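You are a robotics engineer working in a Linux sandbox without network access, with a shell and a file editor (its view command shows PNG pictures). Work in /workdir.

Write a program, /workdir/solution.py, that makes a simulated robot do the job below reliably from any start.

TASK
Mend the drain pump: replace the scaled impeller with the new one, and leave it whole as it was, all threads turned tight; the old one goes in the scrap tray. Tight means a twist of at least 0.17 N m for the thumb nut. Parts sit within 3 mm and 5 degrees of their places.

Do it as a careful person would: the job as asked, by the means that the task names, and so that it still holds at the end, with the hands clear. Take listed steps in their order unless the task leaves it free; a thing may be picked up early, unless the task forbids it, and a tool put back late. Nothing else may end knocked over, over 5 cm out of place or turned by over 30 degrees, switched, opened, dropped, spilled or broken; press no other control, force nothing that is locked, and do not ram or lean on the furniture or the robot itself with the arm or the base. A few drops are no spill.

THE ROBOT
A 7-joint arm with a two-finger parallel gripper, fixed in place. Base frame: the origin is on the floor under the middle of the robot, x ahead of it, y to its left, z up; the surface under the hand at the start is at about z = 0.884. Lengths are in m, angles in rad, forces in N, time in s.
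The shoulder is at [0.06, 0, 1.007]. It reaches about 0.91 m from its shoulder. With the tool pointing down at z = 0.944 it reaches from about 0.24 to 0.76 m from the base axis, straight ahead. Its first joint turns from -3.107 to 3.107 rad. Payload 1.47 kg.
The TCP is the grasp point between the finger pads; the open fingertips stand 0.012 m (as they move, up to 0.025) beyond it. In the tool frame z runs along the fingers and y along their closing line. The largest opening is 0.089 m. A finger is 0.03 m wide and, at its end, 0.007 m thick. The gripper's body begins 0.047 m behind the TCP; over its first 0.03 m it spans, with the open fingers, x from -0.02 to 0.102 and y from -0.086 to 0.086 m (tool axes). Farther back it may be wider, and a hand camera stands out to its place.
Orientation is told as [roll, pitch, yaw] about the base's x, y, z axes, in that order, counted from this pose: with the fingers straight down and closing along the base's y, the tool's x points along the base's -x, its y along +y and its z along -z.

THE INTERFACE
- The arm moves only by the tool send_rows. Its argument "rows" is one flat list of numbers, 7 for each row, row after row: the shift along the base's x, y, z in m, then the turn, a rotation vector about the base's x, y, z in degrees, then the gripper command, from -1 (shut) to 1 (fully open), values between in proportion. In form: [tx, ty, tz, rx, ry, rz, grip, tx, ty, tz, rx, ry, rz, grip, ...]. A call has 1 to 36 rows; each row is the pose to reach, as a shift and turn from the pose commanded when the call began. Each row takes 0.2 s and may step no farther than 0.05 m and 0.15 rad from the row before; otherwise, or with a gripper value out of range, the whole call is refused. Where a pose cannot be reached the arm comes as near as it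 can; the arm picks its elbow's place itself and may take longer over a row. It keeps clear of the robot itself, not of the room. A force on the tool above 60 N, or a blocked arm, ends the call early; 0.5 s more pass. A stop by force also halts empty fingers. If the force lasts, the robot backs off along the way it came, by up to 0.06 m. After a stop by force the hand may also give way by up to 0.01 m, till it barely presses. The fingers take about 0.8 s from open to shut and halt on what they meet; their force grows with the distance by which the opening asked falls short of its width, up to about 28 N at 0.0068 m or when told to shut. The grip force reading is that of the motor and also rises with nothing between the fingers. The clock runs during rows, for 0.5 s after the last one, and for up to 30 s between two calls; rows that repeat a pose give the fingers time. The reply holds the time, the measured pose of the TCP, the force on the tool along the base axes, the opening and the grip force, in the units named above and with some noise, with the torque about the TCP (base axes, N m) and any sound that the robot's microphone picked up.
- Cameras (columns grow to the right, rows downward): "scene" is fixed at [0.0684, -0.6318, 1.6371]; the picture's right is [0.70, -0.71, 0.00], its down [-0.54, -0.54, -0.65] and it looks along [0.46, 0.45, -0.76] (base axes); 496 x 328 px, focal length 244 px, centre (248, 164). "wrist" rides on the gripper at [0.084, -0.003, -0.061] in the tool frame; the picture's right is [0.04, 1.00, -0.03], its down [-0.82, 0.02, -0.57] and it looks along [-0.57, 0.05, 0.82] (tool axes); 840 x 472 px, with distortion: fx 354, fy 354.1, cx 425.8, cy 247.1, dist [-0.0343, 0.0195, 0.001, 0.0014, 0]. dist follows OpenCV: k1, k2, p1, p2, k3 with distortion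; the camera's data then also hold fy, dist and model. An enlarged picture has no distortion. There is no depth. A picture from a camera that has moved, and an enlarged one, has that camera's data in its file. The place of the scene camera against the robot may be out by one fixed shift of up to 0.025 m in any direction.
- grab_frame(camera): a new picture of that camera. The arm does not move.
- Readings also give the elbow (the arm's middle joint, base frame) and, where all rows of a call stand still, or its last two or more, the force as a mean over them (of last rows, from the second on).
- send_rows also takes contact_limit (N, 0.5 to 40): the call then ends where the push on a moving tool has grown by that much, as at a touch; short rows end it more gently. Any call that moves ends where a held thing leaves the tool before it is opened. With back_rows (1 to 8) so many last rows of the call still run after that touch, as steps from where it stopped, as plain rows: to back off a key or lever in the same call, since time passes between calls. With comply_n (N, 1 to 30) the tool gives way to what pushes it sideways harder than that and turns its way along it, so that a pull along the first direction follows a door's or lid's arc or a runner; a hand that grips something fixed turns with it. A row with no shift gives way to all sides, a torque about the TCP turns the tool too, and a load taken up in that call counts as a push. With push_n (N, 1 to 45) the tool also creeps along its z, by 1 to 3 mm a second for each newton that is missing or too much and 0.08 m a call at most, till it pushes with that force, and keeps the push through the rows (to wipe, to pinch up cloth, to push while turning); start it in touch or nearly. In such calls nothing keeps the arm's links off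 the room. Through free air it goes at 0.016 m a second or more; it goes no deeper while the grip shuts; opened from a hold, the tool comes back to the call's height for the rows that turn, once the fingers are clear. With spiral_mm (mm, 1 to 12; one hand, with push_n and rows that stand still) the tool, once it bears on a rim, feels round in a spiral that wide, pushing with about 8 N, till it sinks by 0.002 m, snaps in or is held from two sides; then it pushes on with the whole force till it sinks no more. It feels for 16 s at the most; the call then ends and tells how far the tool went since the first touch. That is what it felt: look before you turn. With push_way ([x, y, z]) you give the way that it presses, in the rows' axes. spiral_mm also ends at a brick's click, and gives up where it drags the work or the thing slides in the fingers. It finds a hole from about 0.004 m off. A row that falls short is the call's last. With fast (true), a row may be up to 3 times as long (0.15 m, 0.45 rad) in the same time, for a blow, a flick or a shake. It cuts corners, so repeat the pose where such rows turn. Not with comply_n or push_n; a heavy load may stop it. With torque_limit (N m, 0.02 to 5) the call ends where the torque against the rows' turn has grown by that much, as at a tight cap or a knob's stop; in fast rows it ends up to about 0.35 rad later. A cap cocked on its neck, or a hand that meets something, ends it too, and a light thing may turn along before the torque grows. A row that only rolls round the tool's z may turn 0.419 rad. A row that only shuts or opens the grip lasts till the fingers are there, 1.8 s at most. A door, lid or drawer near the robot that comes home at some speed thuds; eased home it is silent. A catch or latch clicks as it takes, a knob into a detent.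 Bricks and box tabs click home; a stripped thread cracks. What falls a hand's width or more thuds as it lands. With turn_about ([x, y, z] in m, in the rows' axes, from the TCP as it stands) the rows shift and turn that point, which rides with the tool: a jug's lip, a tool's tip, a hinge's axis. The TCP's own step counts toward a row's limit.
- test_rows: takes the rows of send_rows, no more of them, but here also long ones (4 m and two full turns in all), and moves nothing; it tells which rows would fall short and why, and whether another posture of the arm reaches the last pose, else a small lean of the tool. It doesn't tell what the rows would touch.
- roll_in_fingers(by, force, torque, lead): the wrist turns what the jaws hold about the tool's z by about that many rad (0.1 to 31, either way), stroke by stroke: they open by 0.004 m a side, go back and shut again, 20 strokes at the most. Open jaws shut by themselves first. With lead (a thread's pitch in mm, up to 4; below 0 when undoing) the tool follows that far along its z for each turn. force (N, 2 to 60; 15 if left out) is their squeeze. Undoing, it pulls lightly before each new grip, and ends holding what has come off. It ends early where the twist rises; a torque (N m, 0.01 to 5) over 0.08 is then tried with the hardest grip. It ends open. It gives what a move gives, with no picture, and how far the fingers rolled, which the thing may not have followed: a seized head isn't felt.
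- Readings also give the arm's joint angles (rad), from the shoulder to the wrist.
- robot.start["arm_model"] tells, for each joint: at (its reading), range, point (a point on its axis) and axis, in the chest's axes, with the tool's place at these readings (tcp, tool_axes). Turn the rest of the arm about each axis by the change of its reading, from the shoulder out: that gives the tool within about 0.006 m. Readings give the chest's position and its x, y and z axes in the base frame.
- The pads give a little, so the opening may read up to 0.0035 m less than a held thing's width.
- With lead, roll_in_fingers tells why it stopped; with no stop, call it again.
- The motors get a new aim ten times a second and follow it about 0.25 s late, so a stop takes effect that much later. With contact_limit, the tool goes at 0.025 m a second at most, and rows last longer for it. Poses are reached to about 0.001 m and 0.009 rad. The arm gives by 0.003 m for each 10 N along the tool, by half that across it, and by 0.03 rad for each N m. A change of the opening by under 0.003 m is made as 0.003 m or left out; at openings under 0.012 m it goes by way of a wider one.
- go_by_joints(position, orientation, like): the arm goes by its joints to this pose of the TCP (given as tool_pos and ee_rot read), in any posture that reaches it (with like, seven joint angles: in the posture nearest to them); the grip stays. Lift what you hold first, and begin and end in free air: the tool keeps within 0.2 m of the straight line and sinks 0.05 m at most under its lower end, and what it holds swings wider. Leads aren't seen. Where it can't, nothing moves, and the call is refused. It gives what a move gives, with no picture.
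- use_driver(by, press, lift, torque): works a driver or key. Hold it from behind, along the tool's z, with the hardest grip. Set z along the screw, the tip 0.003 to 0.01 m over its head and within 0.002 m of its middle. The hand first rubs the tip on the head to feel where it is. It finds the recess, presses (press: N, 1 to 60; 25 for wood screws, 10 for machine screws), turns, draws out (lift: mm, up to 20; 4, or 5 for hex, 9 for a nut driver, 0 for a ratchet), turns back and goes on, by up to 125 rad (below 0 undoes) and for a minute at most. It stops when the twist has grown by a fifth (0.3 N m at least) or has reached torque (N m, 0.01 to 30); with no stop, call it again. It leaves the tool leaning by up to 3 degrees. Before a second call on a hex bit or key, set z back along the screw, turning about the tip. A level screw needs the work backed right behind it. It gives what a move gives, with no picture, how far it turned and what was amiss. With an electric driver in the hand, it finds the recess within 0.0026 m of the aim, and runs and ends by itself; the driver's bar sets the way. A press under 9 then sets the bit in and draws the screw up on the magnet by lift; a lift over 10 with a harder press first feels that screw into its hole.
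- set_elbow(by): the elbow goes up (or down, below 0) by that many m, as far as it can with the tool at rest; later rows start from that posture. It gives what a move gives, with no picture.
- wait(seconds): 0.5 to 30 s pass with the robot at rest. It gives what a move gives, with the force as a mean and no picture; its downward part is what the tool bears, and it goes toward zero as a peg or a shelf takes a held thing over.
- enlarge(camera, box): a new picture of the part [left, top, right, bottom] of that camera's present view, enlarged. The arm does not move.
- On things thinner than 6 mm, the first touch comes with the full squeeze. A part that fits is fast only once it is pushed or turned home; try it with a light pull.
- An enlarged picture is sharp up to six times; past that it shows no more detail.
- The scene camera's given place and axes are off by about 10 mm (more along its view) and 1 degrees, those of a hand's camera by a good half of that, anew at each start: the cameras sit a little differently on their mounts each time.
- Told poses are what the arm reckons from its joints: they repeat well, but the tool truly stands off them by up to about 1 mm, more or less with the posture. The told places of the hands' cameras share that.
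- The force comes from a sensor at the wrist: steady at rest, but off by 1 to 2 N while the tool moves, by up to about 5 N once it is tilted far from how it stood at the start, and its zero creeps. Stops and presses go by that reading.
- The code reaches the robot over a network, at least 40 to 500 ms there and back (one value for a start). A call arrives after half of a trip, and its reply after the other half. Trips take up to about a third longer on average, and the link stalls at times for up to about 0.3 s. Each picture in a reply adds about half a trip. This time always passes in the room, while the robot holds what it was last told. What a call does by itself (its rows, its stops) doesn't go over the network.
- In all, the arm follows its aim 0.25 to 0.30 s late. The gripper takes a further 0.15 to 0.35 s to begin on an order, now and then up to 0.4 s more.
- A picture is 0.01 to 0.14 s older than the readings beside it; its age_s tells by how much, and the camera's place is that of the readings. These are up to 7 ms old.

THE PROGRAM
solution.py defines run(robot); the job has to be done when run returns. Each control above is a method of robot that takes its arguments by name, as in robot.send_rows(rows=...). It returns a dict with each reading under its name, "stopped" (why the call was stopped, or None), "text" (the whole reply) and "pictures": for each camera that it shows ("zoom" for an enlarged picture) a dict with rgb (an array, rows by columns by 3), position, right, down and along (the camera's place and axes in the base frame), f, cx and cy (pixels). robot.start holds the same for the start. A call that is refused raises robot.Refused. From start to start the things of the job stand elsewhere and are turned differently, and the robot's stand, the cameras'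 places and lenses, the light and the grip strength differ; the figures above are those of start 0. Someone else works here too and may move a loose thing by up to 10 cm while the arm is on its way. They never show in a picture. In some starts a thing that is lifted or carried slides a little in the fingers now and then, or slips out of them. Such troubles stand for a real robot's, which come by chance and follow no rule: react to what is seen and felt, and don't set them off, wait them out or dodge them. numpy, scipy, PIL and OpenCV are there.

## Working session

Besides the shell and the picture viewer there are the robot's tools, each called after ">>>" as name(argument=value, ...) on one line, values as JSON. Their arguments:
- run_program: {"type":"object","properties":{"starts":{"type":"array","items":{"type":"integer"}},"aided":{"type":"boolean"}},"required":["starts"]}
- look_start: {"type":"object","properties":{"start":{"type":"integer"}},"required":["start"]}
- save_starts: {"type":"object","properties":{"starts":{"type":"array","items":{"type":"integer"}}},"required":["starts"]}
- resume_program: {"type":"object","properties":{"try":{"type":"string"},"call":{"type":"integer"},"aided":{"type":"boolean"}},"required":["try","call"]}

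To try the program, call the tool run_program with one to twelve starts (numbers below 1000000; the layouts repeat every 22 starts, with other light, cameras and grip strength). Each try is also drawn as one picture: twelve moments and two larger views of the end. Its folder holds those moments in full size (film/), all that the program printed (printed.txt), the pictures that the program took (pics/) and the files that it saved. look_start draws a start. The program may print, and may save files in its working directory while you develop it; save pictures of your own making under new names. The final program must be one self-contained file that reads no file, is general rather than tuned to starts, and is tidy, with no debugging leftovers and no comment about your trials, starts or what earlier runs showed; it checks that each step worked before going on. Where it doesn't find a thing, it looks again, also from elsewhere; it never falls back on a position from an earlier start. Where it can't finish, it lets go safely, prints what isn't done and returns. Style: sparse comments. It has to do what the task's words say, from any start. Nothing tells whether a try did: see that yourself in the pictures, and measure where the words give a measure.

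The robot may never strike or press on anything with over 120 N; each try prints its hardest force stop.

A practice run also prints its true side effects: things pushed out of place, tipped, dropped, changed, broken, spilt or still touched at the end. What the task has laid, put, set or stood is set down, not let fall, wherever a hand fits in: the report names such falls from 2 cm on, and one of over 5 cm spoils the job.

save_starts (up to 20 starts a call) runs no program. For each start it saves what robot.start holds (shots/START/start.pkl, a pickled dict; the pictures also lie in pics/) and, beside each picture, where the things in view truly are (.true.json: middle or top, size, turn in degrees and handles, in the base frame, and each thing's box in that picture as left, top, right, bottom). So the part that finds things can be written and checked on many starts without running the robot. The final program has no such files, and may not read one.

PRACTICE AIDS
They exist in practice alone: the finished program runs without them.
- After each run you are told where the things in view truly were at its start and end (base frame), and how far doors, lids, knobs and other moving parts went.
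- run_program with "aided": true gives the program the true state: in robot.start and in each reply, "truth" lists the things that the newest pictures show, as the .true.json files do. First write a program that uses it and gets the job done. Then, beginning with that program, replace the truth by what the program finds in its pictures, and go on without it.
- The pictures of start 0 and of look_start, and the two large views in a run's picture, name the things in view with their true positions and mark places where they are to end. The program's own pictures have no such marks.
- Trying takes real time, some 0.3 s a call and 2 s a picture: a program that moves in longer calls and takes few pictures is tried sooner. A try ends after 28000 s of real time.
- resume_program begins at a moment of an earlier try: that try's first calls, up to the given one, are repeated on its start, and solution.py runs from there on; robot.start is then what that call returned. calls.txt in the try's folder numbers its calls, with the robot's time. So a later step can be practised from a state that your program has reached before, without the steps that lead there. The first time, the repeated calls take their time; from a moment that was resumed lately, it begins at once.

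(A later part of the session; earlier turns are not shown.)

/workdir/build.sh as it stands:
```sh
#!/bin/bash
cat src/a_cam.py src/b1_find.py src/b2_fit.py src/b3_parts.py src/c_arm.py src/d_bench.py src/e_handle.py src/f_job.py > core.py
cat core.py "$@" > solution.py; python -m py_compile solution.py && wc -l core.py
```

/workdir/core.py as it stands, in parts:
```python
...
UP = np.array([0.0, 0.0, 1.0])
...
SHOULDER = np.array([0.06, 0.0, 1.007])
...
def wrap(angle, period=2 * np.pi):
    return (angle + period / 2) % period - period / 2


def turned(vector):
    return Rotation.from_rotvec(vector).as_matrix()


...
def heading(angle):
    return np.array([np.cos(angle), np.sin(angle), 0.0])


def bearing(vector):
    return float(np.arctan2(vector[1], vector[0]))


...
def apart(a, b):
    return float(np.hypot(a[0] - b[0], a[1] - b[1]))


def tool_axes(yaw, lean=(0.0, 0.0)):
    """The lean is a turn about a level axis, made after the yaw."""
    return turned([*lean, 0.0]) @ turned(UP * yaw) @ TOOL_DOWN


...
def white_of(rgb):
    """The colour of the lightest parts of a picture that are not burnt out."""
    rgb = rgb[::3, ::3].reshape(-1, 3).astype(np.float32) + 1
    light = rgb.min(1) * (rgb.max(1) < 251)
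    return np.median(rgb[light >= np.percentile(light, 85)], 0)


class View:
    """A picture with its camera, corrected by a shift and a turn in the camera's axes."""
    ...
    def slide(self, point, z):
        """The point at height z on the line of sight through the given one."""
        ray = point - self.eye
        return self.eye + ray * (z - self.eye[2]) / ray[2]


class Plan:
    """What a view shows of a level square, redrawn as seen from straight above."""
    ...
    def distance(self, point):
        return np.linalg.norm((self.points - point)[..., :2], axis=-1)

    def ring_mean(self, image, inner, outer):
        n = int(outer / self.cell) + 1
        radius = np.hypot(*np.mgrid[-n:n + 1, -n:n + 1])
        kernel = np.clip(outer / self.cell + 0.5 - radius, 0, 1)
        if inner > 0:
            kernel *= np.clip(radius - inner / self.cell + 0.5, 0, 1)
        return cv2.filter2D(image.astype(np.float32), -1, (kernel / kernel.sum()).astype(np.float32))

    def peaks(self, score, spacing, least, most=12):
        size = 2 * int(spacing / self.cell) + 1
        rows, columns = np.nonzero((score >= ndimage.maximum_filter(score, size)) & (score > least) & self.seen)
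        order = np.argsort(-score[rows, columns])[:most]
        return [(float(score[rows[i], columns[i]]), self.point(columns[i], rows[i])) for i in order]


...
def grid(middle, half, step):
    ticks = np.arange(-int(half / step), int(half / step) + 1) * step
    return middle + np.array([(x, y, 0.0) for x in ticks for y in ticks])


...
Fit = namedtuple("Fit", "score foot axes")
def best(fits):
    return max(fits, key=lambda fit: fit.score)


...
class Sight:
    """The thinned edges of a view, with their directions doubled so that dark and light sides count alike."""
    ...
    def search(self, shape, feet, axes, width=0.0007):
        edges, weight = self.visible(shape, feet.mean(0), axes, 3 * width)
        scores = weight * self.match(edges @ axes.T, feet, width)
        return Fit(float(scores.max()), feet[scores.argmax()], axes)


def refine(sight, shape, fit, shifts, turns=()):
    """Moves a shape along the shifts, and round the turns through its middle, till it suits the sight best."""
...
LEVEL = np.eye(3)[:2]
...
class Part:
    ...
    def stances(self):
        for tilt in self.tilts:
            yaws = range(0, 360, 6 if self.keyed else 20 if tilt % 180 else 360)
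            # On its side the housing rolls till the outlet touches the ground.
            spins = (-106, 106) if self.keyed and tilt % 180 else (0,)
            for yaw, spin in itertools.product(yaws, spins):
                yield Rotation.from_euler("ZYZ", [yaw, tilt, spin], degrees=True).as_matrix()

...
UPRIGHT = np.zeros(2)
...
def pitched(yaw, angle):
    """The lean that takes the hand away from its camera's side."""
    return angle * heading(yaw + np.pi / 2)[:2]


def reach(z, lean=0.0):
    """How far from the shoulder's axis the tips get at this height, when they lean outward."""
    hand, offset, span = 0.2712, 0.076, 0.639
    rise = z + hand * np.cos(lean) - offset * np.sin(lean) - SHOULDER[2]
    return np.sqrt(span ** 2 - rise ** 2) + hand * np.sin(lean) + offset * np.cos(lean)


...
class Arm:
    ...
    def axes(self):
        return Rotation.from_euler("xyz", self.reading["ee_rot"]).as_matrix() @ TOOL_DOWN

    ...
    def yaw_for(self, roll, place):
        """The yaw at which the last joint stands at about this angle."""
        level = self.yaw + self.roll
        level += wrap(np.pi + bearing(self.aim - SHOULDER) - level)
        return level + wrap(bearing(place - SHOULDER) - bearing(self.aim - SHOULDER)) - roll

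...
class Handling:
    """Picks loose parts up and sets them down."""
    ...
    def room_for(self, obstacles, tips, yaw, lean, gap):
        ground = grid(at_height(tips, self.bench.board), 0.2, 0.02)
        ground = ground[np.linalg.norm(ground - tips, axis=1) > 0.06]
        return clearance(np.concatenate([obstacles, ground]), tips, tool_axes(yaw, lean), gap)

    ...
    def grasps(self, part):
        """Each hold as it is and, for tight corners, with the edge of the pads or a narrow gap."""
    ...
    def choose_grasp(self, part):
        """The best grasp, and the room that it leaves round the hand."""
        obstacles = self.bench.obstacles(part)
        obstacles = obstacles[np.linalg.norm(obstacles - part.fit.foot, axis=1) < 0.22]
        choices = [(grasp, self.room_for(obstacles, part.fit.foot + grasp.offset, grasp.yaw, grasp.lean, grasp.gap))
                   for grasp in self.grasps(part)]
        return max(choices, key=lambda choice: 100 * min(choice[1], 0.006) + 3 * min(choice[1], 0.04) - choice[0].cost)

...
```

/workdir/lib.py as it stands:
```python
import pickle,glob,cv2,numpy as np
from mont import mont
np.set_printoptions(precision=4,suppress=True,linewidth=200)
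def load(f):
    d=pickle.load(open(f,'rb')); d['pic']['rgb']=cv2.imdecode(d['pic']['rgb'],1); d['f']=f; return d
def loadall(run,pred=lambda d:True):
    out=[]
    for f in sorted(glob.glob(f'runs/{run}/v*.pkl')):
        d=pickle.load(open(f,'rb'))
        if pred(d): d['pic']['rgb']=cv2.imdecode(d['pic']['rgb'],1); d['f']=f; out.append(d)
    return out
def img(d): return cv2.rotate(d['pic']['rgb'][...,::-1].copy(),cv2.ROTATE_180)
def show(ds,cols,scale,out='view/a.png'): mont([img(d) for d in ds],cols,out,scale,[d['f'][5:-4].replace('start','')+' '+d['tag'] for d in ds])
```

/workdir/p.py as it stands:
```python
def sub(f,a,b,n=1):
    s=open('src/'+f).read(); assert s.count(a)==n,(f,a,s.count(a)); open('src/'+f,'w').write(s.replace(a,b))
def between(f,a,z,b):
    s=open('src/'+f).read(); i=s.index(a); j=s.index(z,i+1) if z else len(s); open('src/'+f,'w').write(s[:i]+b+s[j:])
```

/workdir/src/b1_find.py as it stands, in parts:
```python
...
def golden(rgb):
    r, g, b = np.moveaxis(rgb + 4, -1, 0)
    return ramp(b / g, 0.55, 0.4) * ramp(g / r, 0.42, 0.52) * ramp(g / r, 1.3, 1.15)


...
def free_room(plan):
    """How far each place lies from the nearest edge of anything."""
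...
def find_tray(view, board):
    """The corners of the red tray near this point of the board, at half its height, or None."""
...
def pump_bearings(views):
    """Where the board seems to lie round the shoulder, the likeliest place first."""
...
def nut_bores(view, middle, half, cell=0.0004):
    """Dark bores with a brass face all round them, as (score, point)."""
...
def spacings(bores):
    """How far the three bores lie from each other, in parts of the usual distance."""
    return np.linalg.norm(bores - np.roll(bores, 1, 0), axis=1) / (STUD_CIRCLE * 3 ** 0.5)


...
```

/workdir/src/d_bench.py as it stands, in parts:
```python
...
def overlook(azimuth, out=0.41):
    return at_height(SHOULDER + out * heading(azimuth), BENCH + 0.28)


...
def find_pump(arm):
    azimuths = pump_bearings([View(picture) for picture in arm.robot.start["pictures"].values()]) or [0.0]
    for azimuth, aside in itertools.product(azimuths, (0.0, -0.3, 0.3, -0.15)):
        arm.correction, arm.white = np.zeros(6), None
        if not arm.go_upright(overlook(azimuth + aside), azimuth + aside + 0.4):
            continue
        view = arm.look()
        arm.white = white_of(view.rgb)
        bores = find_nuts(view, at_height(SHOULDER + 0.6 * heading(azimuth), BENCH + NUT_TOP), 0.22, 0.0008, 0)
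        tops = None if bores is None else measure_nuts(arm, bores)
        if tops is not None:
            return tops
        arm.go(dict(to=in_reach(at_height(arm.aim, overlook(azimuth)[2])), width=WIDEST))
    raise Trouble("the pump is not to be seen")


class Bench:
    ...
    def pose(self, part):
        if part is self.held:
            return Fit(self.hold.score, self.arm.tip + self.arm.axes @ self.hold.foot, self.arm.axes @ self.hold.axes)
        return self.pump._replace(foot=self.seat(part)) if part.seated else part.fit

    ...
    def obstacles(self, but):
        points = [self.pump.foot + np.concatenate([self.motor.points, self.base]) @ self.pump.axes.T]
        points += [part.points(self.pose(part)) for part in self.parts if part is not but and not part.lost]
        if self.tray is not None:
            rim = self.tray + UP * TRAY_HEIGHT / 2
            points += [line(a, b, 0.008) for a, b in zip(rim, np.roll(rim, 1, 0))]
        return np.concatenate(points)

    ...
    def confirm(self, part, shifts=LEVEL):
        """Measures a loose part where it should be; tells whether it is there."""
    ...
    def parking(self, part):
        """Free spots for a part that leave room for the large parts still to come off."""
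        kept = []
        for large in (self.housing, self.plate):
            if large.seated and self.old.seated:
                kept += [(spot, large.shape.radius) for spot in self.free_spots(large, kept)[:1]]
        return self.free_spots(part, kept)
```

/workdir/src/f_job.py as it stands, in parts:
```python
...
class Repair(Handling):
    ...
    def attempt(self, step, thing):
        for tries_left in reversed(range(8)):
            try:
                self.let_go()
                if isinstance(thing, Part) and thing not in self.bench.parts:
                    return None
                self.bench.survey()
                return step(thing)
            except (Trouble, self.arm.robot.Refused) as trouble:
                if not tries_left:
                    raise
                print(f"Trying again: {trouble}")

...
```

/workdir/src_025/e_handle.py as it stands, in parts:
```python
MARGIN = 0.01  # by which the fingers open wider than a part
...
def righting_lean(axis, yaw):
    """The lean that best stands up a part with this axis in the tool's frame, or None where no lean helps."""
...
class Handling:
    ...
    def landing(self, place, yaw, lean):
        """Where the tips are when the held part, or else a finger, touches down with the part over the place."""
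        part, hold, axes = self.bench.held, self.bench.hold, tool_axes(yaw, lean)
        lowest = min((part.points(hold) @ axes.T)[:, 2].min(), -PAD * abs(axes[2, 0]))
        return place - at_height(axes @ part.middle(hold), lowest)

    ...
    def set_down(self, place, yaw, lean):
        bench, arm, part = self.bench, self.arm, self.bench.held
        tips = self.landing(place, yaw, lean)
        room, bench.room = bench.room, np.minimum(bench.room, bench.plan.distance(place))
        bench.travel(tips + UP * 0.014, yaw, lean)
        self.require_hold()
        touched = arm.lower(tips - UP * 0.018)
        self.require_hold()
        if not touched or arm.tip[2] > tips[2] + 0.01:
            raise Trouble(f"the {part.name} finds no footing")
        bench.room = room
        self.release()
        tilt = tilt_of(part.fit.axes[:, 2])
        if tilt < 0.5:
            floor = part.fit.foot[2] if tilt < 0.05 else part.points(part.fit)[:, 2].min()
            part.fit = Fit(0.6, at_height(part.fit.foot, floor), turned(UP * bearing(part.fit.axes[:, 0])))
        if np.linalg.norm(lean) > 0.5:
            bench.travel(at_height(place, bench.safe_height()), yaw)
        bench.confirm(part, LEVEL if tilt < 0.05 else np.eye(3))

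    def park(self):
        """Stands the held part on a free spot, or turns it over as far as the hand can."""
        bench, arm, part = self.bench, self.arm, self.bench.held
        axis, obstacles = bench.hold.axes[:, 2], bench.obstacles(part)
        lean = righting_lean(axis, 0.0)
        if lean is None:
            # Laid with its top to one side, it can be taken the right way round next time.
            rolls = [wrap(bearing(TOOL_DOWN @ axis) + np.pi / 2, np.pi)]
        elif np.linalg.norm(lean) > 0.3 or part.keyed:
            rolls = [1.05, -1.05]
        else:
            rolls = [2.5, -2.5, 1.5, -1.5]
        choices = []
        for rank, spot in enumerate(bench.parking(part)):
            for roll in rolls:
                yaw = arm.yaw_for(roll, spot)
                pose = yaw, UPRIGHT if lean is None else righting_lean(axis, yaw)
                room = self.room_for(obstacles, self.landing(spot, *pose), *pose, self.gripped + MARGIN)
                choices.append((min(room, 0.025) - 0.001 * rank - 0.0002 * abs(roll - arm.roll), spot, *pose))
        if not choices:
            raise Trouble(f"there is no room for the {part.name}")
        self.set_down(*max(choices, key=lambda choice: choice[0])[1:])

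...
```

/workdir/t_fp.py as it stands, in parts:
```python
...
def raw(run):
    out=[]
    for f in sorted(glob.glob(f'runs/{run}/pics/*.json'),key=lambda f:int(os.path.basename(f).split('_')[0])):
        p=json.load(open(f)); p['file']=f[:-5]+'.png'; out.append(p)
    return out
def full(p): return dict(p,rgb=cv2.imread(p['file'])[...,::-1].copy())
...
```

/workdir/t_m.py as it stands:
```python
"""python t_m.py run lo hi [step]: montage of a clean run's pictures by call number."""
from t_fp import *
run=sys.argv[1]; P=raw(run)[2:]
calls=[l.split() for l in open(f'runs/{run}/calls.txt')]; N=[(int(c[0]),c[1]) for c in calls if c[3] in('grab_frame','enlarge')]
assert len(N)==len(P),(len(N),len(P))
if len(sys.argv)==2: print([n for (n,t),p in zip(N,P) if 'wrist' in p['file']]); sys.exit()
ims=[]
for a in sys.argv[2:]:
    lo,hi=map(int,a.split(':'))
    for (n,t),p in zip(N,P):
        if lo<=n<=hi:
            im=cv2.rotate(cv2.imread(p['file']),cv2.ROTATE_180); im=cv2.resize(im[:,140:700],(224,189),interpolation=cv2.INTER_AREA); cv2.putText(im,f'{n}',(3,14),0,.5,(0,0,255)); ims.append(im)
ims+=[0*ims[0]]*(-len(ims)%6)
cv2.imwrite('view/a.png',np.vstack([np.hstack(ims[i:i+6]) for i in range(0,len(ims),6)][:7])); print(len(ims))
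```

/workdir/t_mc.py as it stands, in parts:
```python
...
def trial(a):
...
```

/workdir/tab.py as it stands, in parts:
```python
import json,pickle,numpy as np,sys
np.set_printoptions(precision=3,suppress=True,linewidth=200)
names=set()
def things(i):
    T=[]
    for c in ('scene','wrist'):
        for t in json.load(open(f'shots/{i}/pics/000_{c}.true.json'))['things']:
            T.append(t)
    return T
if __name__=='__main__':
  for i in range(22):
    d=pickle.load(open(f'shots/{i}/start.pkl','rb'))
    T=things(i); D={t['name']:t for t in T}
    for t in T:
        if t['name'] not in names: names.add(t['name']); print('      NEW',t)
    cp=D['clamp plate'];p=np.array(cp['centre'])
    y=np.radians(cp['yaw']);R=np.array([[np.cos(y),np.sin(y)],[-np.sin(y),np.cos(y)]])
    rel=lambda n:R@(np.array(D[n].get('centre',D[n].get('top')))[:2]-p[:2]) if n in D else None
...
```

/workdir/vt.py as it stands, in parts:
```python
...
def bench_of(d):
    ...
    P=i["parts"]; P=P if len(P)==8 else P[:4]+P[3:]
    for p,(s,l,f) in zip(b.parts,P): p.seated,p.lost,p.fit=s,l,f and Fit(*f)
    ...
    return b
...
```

View /workdir/view/a.png

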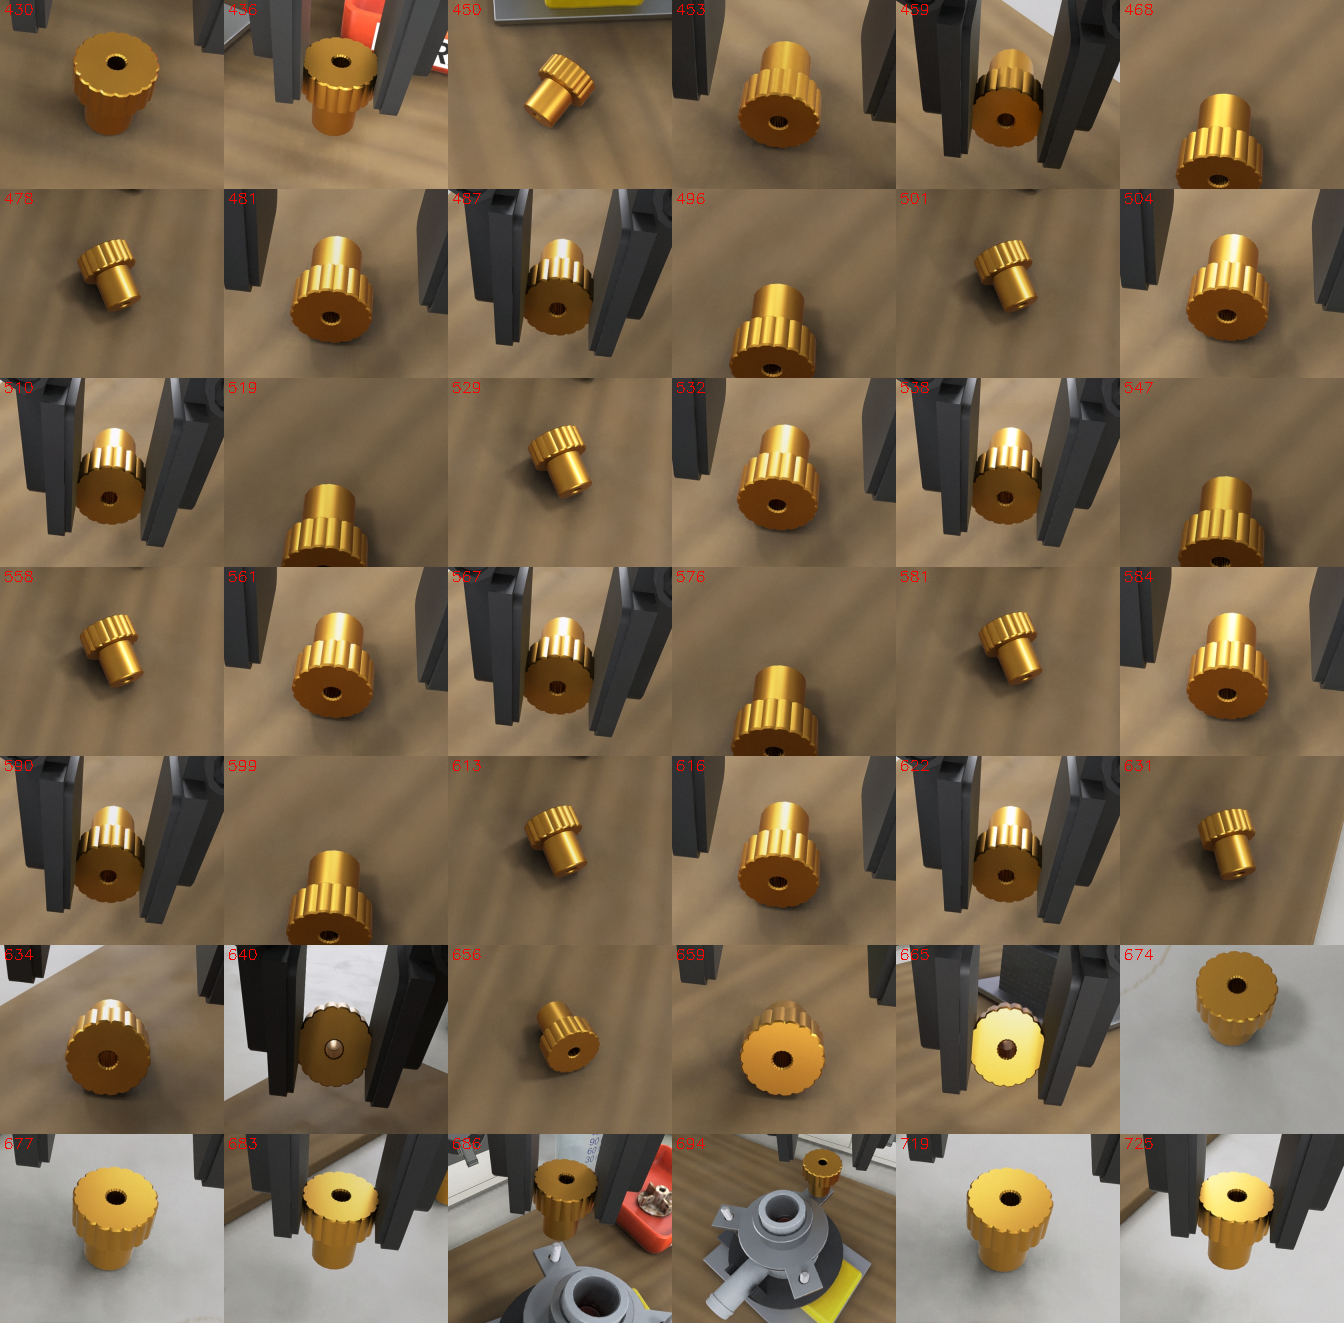

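```bash
cd /workdir && cat > t_g161.py <<'E'
from t_fp import *
import copy
run='026_start161'; P=raw(run); first=P[1]; P=P[2:]
calls=[l.split() for l in open(f'runs/{run}/calls.txt')]; N=[int(c[0]) for c in calls if c[3] in('grab_frame','enlarge')]; Q=dict(zip(N,P))
d=[x for x in loadall('025_start143',lambda d:d['tag'].startswith('survey'))][-1]; b=bench_of(d)
b.board=0.880; b.pump=Fit(.6,np.array([.583,-.237,.880]),turned(UP*np.radians(-27))); v=View(full(Q[470])); b.tray=find_tray(v,b.pump.foot)
nut=b.nuts[0]
for n in b.nuts: n.seated=False; n.lost=True
pl=Plan(v,b.pump.foot+UP*.01,.36,.0015); sc=pl.ring_mean(golden(pl.rgb),0,.012)-pl.ring_mean(golden(pl.rgb),.023,.03); print([p.round(3) for _,p in pl.peaks(sc,.02,.3)])
z=View(full(Q[481])); ray=z.axes@np.array([*(np.array([420,236])-z.centre)/z.focal,1]); m=z.slide(z.eye+ray,b.board+.011); s=Sight(z,m)
f=best(s.search(nut.shape,m-a@nut.shape.middle+grid(0,.01,.001),a) for a in nut.stances()); nut.fit=refine(s,nut.shape,f,LEVEL,UP); nut.lost=False
print(nut.fit.score,nut.fit.foot,nut.fit.axes[:,2],apart(m,b.pump.foot),apart(m,SHOULDER))
ob=b.obstacles(nut); h=Handling(b)
for g in h.grasps(nut):
    if g.cost<.44 and g.gap>g.width+.009: print(np.round([g.yaw,*g.lean,g.cost,h.room_for(ob,nut.fit.foot+g.offset,g.yaw,g.lean,g.gap)],3))
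print(h.choose_grasp(nut))
E
python t_g161.py
```

```text
[array([ 0.562, -0.276,  0.89 ]), array([ 0.863, -0.27 ,  0.89 ]), array([ 0.601, -0.304,  0.89 ]), array([ 0.595, -0.096,  0.89 ]), array([ 0.445, -0.042,  0.89 ]), array([ 0.854, -0.4  ,  0.89 ]), array([ 0.9  , -0.418,  0.89 ]), array([ 0.386, -0.284,  0.89 ])]
0.4394463094307139 [ 0.5804 -0.0789  0.8878] [ 0.3195 -0.9162  0.2419] 0.1467703250335311 0.5319649879080894
[ 1.906 -0.    -0.     0.083 -0.013]
[ 1.906  0.17   0.059  0.047 -0.022]
[ 1.906 -0.283 -0.099  0.143  0.018]
(Grasp(offset=array([ 0.0092, -0.0263,  0.0027]), yaw=np.float64(1.9063002492273142), lean=array([-0.2833, -0.0988]), width=np.float64(0.02346577604484193), gap=np.float64(0.03346577604484193), cost=np.float64(0.14259358780436804)), np.float64(0.01782062051747399))
```

```bash
cd /workdir && python - <<'E'
from p import *
sub('e_handle.py','''        bench.confirm(part, LEVEL if tilt < 0.05 else np.eye(3))
''','''        if not bench.confirm(part, LEVEL if tilt < 0.05 else np.eye(3)):
            bench.room = np.minimum(room, bench.plan.distance(place) + part.shape.radius + 0.01)
''')
between('e_handle.py','        choices = []\n        for rank, spot in enumerate','        if not choices:','''        choices = []
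        for (rank, spot), roll in itertools.product(enumerate(bench.parking(part)), rolls):
            yaw = arm.yaw_for(roll, spot)
            way = UPRIGHT if lean is None else righting_lean(axis, yaw)
            # If the part topples, the hand has to lean the other way to take it again.
            now, later = (min(self.room_for(obstacles, self.landing(spot, yaw, way), yaw, share * way,
                                            self.gripped + MARGIN), 0.025) for share in (1, -0.2))
            choices.append((0.85 * now + 0.15 * later - 0.001 * rank - 0.0002 * abs(roll - arm.roll), spot, yaw, way))
''')
sub('f_job.py','reversed(range(8))','reversed(range(10))')
E
./build.sh; cat >> t_g161.py <<'E'
b.plan=Plan(v,b.pump.foot,.36,.002); b.room=free_room(b.plan); g=h.choose_grasp(nut)[0]; A=tool_axes(g.yaw,g.lean); b.held=nut; b.hold=Fit(.5,A.T@-g.offset,A.T@nut.fit.axes); h.gripped=.0235
b.arm.reading['joint angles'][6]=1.0; b.arm.pose[3]=b.arm.yaw+1.75
h.set_down=lambda p,y,l: print('set',p.round(3),round(y,2),l.round(2),'next room',round(h.room_for(b.obstacles(nut),p+UP*.007+.012*heading(y),y,pitched(y,-.18),.033),3),'now',round(h.room_for(b.obstacles(nut),h.landing(p,y,l),y,l,.033),3)); h.park()
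E
python t_g161.py | tail -1; OMP_NUM_THREADS=1 timeout 400 python t_mc.py 500 1.3 core | grep -o "([0-9]*, nan"
```

```text
1807 core.py
set [ 0.411 -0.181  0.88 ] 1.62 [-1.15 -0.05] next room 0.021 now 0.021
(480, nan
```

```bash
cd /workdir && python - <<'E'
import t_mc, core, cv2, numpy as np
plain=core.find_nuts
def fn(view,*a):
    f=plain(view,*a); nb=core.nut_bores(view,*a[:3]); print(view.focal.round(),[round(s,2) for s,_ in nb], core.spacings(np.array([p for _,p in nb[:3]])).round(2) if len(nb)>2 else ''); return f
core.find_nuts=fn
print(t_mc.trial(('core',480,1.3)))
E
```

```text
[377. 377.] [0.92] 
[377. 377.] [0.92, 0.91] 
[377. 377.] [0.92] 
[377. 377.] [0.92, 0.91] 
(nan, 4, np.float64(0.1684253250836727))
```

```bash
cd /workdir && python - <<'E'
from p import *
sub('d_bench.py','''    for azimuth, aside in itertools.product(azimuths, (0.0, -0.3, 0.3, -0.15)):''','''    for azimuth, (aside, out) in itertools.product(azimuths, ((0, 0.41), (-0.1, 0.49), (-0.3, 0.41), (0.2, 0.47))):''')
sub('d_bench.py','overlook(azimuth + aside)','overlook(azimuth + aside, out)')
E
./build.sh; python -c "
import core; print(core.reach(core.BENCH+.28))"; OMP_NUM_THREADS=1 timeout 400 python t_mc.py 700 1.3 core | tail -1; awk 'length>120' solution.py | wc -l; timeout 300 python fuzz.py 6 2>&1 | tail -7 | cut -c1-160; python t_m.py 026_start157
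```

```text
1807 core.py
0.5457432915965911
core failed 0 err mm med/max 0.06 0.50 pictures {6: 566, 7: 116, 8: 16, 9: 1, 10: 1} least clearance 23
0
331 calls The pump is mended.

(0, 'The pump is mended.') 2
(0.01, 'The pump is mended.') 2
(0.03, 'The pump is mended.') 1
(0.06, 'The pump is mended.') 1
[('go get_to travel withdraw', 18), ('go get_to travel pick', 6), ('go pick take fetch', 6), ('go get_to travel over_nut', 6), ('go flower close_on pick', 3)]
[2, 21, 23, 29, 90, 156, 216, 229, 249, 269, 279, 288, 291, 294, 320, 361, 386, 399, 401, 425, 490, 536, 580, 852]
```

>>> save_starts(starts=[200,201,202,203,204,205,206,207,208,209,210,211,212,213,214,215,216,217,218,219])

```text
shots/200: start.pkl, pics/000_scene.true.json, pics/000_wrist.true.json
shots/201: start.pkl, pics/000_scene.true.json, pics/000_wrist.true.json
shots/202: start.pkl, pics/000_scene.true.json, pics/000_wrist.true.json
shots/203: start.pkl, pics/000_scene.true.json, pics/000_wrist.true.json
shots/204: start.pkl, pics/000_scene.true.json, pics/000_wrist.true.json
shots/205: start.pkl, pics/000_scene.true.json, pics/000_wrist.true.json
shots/206: start.pkl, pics/000_scene.true.json, pics/000_wrist.true.json
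shots/207: start.pkl, pics/000_scene.true.json, pics/000_wrist.true.json
shots/208: start.pkl, pics/000_scene.true.json, pics/000_wrist.true.json
shots/209: start.pkl, pics/000_scene.true.json, pics/000_wrist.true.json
shots/210: start.pkl, pics/000_scene.true.json, pics/000_wrist.true.json
shots/211: start.pkl, pics/000_scene.true.json, pics/000_wrist.true.json
shots/212: start.pkl, pics/000_scene.true.json, pics/000_wrist.true.json
shots/213: start.pkl, pics/000_scene.true.json, pics/000_wrist.true.json
shots/214: start.pkl, pics/000_scene.true.json, pics/000_wrist.true.json
shots/215: start.pkl, pics/000_scene.true.json, pics/000_wrist.true.json
shots/216: start.pkl, pics/000_scene.true.json, pics/000_wrist.true.json
shots/217: start.pkl, pics/000_scene.true.json, pics/000_wrist.true.json
shots/218: start.pkl, pics/000_scene.true.json, pics/000_wrist.true.json
shots/219: start.pkl, pics/000_scene.true.json, pics/000_wrist.true.json
```

>>> save_starts(starts=[220,221,222,223,224,225,226,227,228,229,230,231,232,233,234,235,236,237,238,239])

```text
shots/220: start.pkl, pics/000_scene.true.json, pics/000_wrist.true.json
shots/221: start.pkl, pics/000_scene.true.json, pics/000_wrist.true.json
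shots/222: start.pkl, pics/000_scene.true.json, pics/000_wrist.true.json
shots/223: start.pkl, pics/000_scene.true.json, pics/000_wrist.true.json
shots/224: start.pkl, pics/000_scene.true.json, pics/000_wrist.true.json
shots/225: start.pkl, pics/000_scene.true.json, pics/000_wrist.true.json
shots/226: start.pkl, pics/000_scene.true.json, pics/000_wrist.true.json
shots/227: start.pkl, pics/000_scene.true.json, pics/000_wrist.true.json
shots/228: start.pkl, pics/000_scene.true.json, pics/000_wrist.true.json
shots/229: start.pkl, pics/000_scene.true.json, pics/000_wrist.true.json
shots/230: start.pkl, pics/000_scene.true.json, pics/000_wrist.true.json
shots/231: start.pkl, pics/000_scene.true.json, pics/000_wrist.true.json
shots/232: start.pkl, pics/000_scene.true.json, pics/000_wrist.true.json
shots/233: start.pkl, pics/000_scene.true.json, pics/000_wrist.true.json
shots/234: start.pkl, pics/000_scene.true.json, pics/000_wrist.true.json
shots/235: start.pkl, pics/000_scene.true.json, pics/000_wrist.true.json
shots/236: start.pkl, pics/000_scene.true.json, pics/000_wrist.true.json
shots/237: start.pkl, pics/000_scene.true.json, pics/000_wrist.true.json
shots/238: start.pkl, pics/000_scene.true.json, pics/000_wrist.true.json
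shots/239: start.pkl, pics/000_scene.true.json, pics/000_wrist.true.json
```

>>> save_starts(starts=[240,241,242,243,244,245,246,247,248,249,250,251,252,253,254,255,256,257,258,259])

```text
shots/240: start.pkl, pics/000_scene.true.json, pics/000_wrist.true.json
shots/241: start.pkl, pics/000_scene.true.json, pics/000_wrist.true.json
shots/242: start.pkl, pics/000_scene.true.json, pics/000_wrist.true.json
shots/243: start.pkl, pics/000_scene.true.json, pics/000_wrist.true.json
shots/244: start.pkl, pics/000_scene.true.json, pics/000_wrist.true.json
shots/245: start.pkl, pics/000_scene.true.json, pics/000_wrist.true.json
shots/246: start.pkl, pics/000_scene.true.json, pics/000_wrist.true.json
shots/247: start.pkl, pics/000_scene.true.json, pics/000_wrist.true.json
shots/248: start.pkl, pics/000_scene.true.json, pics/000_wrist.true.json
shots/249: start.pkl, pics/000_scene.true.json, pics/000_wrist.true.json
shots/250: start.pkl, pics/000_scene.true.json, pics/000_wrist.true.json
shots/251: start.pkl, pics/000_scene.true.json, pics/000_wrist.true.json
shots/252: start.pkl, pics/000_scene.true.json, pics/000_wrist.true.json
shots/253: start.pkl, pics/000_scene.true.json, pics/000_wrist.true.json
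shots/254: start.pkl, pics/000_scene.true.json, pics/000_wrist.true.json
shots/255: start.pkl, pics/000_scene.true.json, pics/000_wrist.true.json
shots/256: start.pkl, pics/000_scene.true.json, pics/000_wrist.true.json
shots/257: start.pkl, pics/000_scene.true.json, pics/000_wrist.true.json
shots/258: start.pkl, pics/000_scene.true.json, pics/000_wrist.true.json
shots/259: start.pkl, pics/000_scene.true.json, pics/000_wrist.true.json
```

>>> save_starts(starts=[260,261,262,263,264,265,266,267,268,269,270,271,272,273,274,275,276,277,278,279])

```text
shots/260: start.pkl, pics/000_scene.true.json, pics/000_wrist.true.json
shots/261: start.pkl, pics/000_scene.true.json, pics/000_wrist.true.json
shots/262: start.pkl, pics/000_scene.true.json, pics/000_wrist.true.json
shots/263: start.pkl, pics/000_scene.true.json, pics/000_wrist.true.json
shots/264: start.pkl, pics/000_scene.true.json, pics/000_wrist.true.json
shots/265: start.pkl, pics/000_scene.true.json, pics/000_wrist.true.json
shots/266: start.pkl, pics/000_scene.true.json, pics/000_wrist.true.json
shots/267: start.pkl, pics/000_scene.true.json, pics/000_wrist.true.json
shots/268: start.pkl, pics/000_scene.true.json, pics/000_wrist.true.json
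shots/269: start.pkl, pics/000_scene.true.json, pics/000_wrist.true.json
shots/270: start.pkl, pics/000_scene.true.json, pics/000_wrist.true.json
shots/271: start.pkl, pics/000_scene.true.json, pics/000_wrist.true.json
shots/272: start.pkl, pics/000_scene.true.json, pics/000_wrist.true.json
shots/273: start.pkl, pics/000_scene.true.json, pics/000_wrist.true.json
shots/274: start.pkl, pics/000_scene.true.json, pics/000_wrist.true.json
shots/275: start.pkl, pics/000_scene.true.json, pics/000_wrist.true.json
shots/276: start.pkl, pics/000_scene.true.json, pics/000_wrist.true.json
shots/277: start.pkl, pics/000_scene.true.json, pics/000_wrist.true.json
shots/278: start.pkl, pics/000_scene.true.json, pics/000_wrist.true.json
shots/279: start.pkl, pics/000_scene.true.json, pics/000_wrist.true.json
```

```bash
cd /workdir && cat > t_ex.py <<'E'
from vt import *
from tab import things
R={}; bad=[]
for s in range(200,280):
    d=pickle.load(open(f'shots/{s}/start.pkl','rb')); T=things(str(s)); w=d['pictures']['wrist']; rgb=np.asarray(w['rgb']); W=white_of(rgb)
    pl=[t for t in T if t['name']=='clamp plate']; c=np.array(pl[0]['centre']) if pl else None
    az=pump_bearings([View(p) for p in d['pictures'].values()]); e=[round(float(np.degrees(wrap(b-bearing(c-SHOULDER))))) for b in az] if pl else ['?']
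    if not e or e[0]=='?' or abs(e[0])>10: bad.append((s,e))
    g=rgb.mean(-1).astype(np.float32); noise=np.percentile(np.abs(g-cv2.medianBlur(g,3)),60); gr=lambda x:np.percentile(np.hypot(*np.gradient(x)),99.7); sharp=gr(g)/gr(cv2.GaussianBlur(g,(0,0),1.5))
    nw=[t for t in T if t['name']=='new impeller']; tr=[t for t in T if 'scrap' in t['name']]
    R[s]=dict(f=w['f'],tilt=np.degrees(np.arccos(-w['along'][2])),br=W[2]/W[0],g=2*W[1]/(W[0]+W[2]),white=W.mean(),burnt=(rgb.min(-1)>250).mean(),noise=noise,sharp=sharp,z=c[2] if pl else np.nan,far=apart(c,SHOULDER) if pl else np.nan,new=apart(nw[0]['centre'],c) if nw and pl else np.nan,newfar=apart(nw[0]['centre'],SHOULDER) if nw else np.nan,newtilt=nw[0]['tilt'] if nw else np.nan)
print(bad)
for k in R[200]:
    L=sorted((round(float(v[k]),3),s) for s,v in R.items() if v[k]==v[k]); print(k,L[:3],L[len(L)//2][0],L[-3:])
E
python t_ex.py
```

```text
[(202, [12, 95]), (208, [12, -86]), (209, [14, 86]), (210, [15, -73]), (215, [11, 125, 74]), (216, [11, 92]), (221, [14, 97, 179]), (222, [-14, 101]), (227, [16, 69, -78]), (231, [14, 125]), (233, [14]), (234, [13, 85, 126]), (245, [12, -102, -153]), (247, [12, 87]), (248, [12, 80]), (252, [14]), (253, [13, 125]), (255, [14, 144, 75]), (265, [14, 91]), (267, [11]), (274, [15]), (277, [14, 113])]
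f [(298.2, 211), (300.5, 262), (300.5, 274)] 348.3 [(399.9, 227), (402.0, 220), (423.2, 243)]
tilt [(26.221, 236), (26.53, 200), (26.722, 274)] 31.251 [(35.63, 260), (35.639, 226), (36.138, 213)]
br [(0.854, 231), (0.862, 264), (0.866, 227)] 0.949 [(1.1, 249), (1.133, 206), (1.228, 212)]
g [(0.937, 275), (0.939, 215), (0.942, 269)] 1.024 [(1.083, 238), (1.086, 274), (1.091, 246)]
white [(166.667, 206), (172.0, 237), (174.667, 214)] 215.333 [(236.667, 233), (237.0, 210), (240.0, 242)]
burnt [(0.0, 200), (0.0, 202), (0.0, 203)] 0.0 [(0.085, 267), (0.196, 211), (0.211, 238)]
noise [(0.333, 200), (0.333, 205), (0.333, 206)] 0.667 [(1.667, 225), (1.667, 239), (1.667, 277)]
sharp [(1.521, 255), (1.543, 241), (1.595, 235)] 2.055 [(2.652, 204), (2.757, 260), (2.816, 226)]
z [(0.966, 202), (0.966, 217), (0.966, 219)] 0.977 [(0.99, 226), (0.99, 248), (0.99, 270)]
far [(0.555, 206), (0.555, 228), (0.555, 250)] 0.616 [(0.647, 218), (0.647, 240), (0.647, 262)]
new [(0.11, 204), (0.11, 226), (0.11, 248)] 0.139 [(0.169, 219), (0.169, 241), (0.169, 263)]
newfar [(0.457, 215), (0.457, 237), (0.457, 259)] 0.583 [(0.677, 230), (0.677, 252), (0.677, 274)]
newtilt [(0.0, 200), (0.0, 201), (0.0, 202)] 0.0 [(0.0, 277), (0.0, 278), (0.0, 279)]
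```

```bash
cd /workdir && cp -r src src_027 && ./build.sh src/dbg.py && timeout 200 python fuzz2.py 1 2>&1 | tail -3 | cut -c1-160
```

```text
1807 core.py

(0, 'The pump is mended.') 1
[]
```

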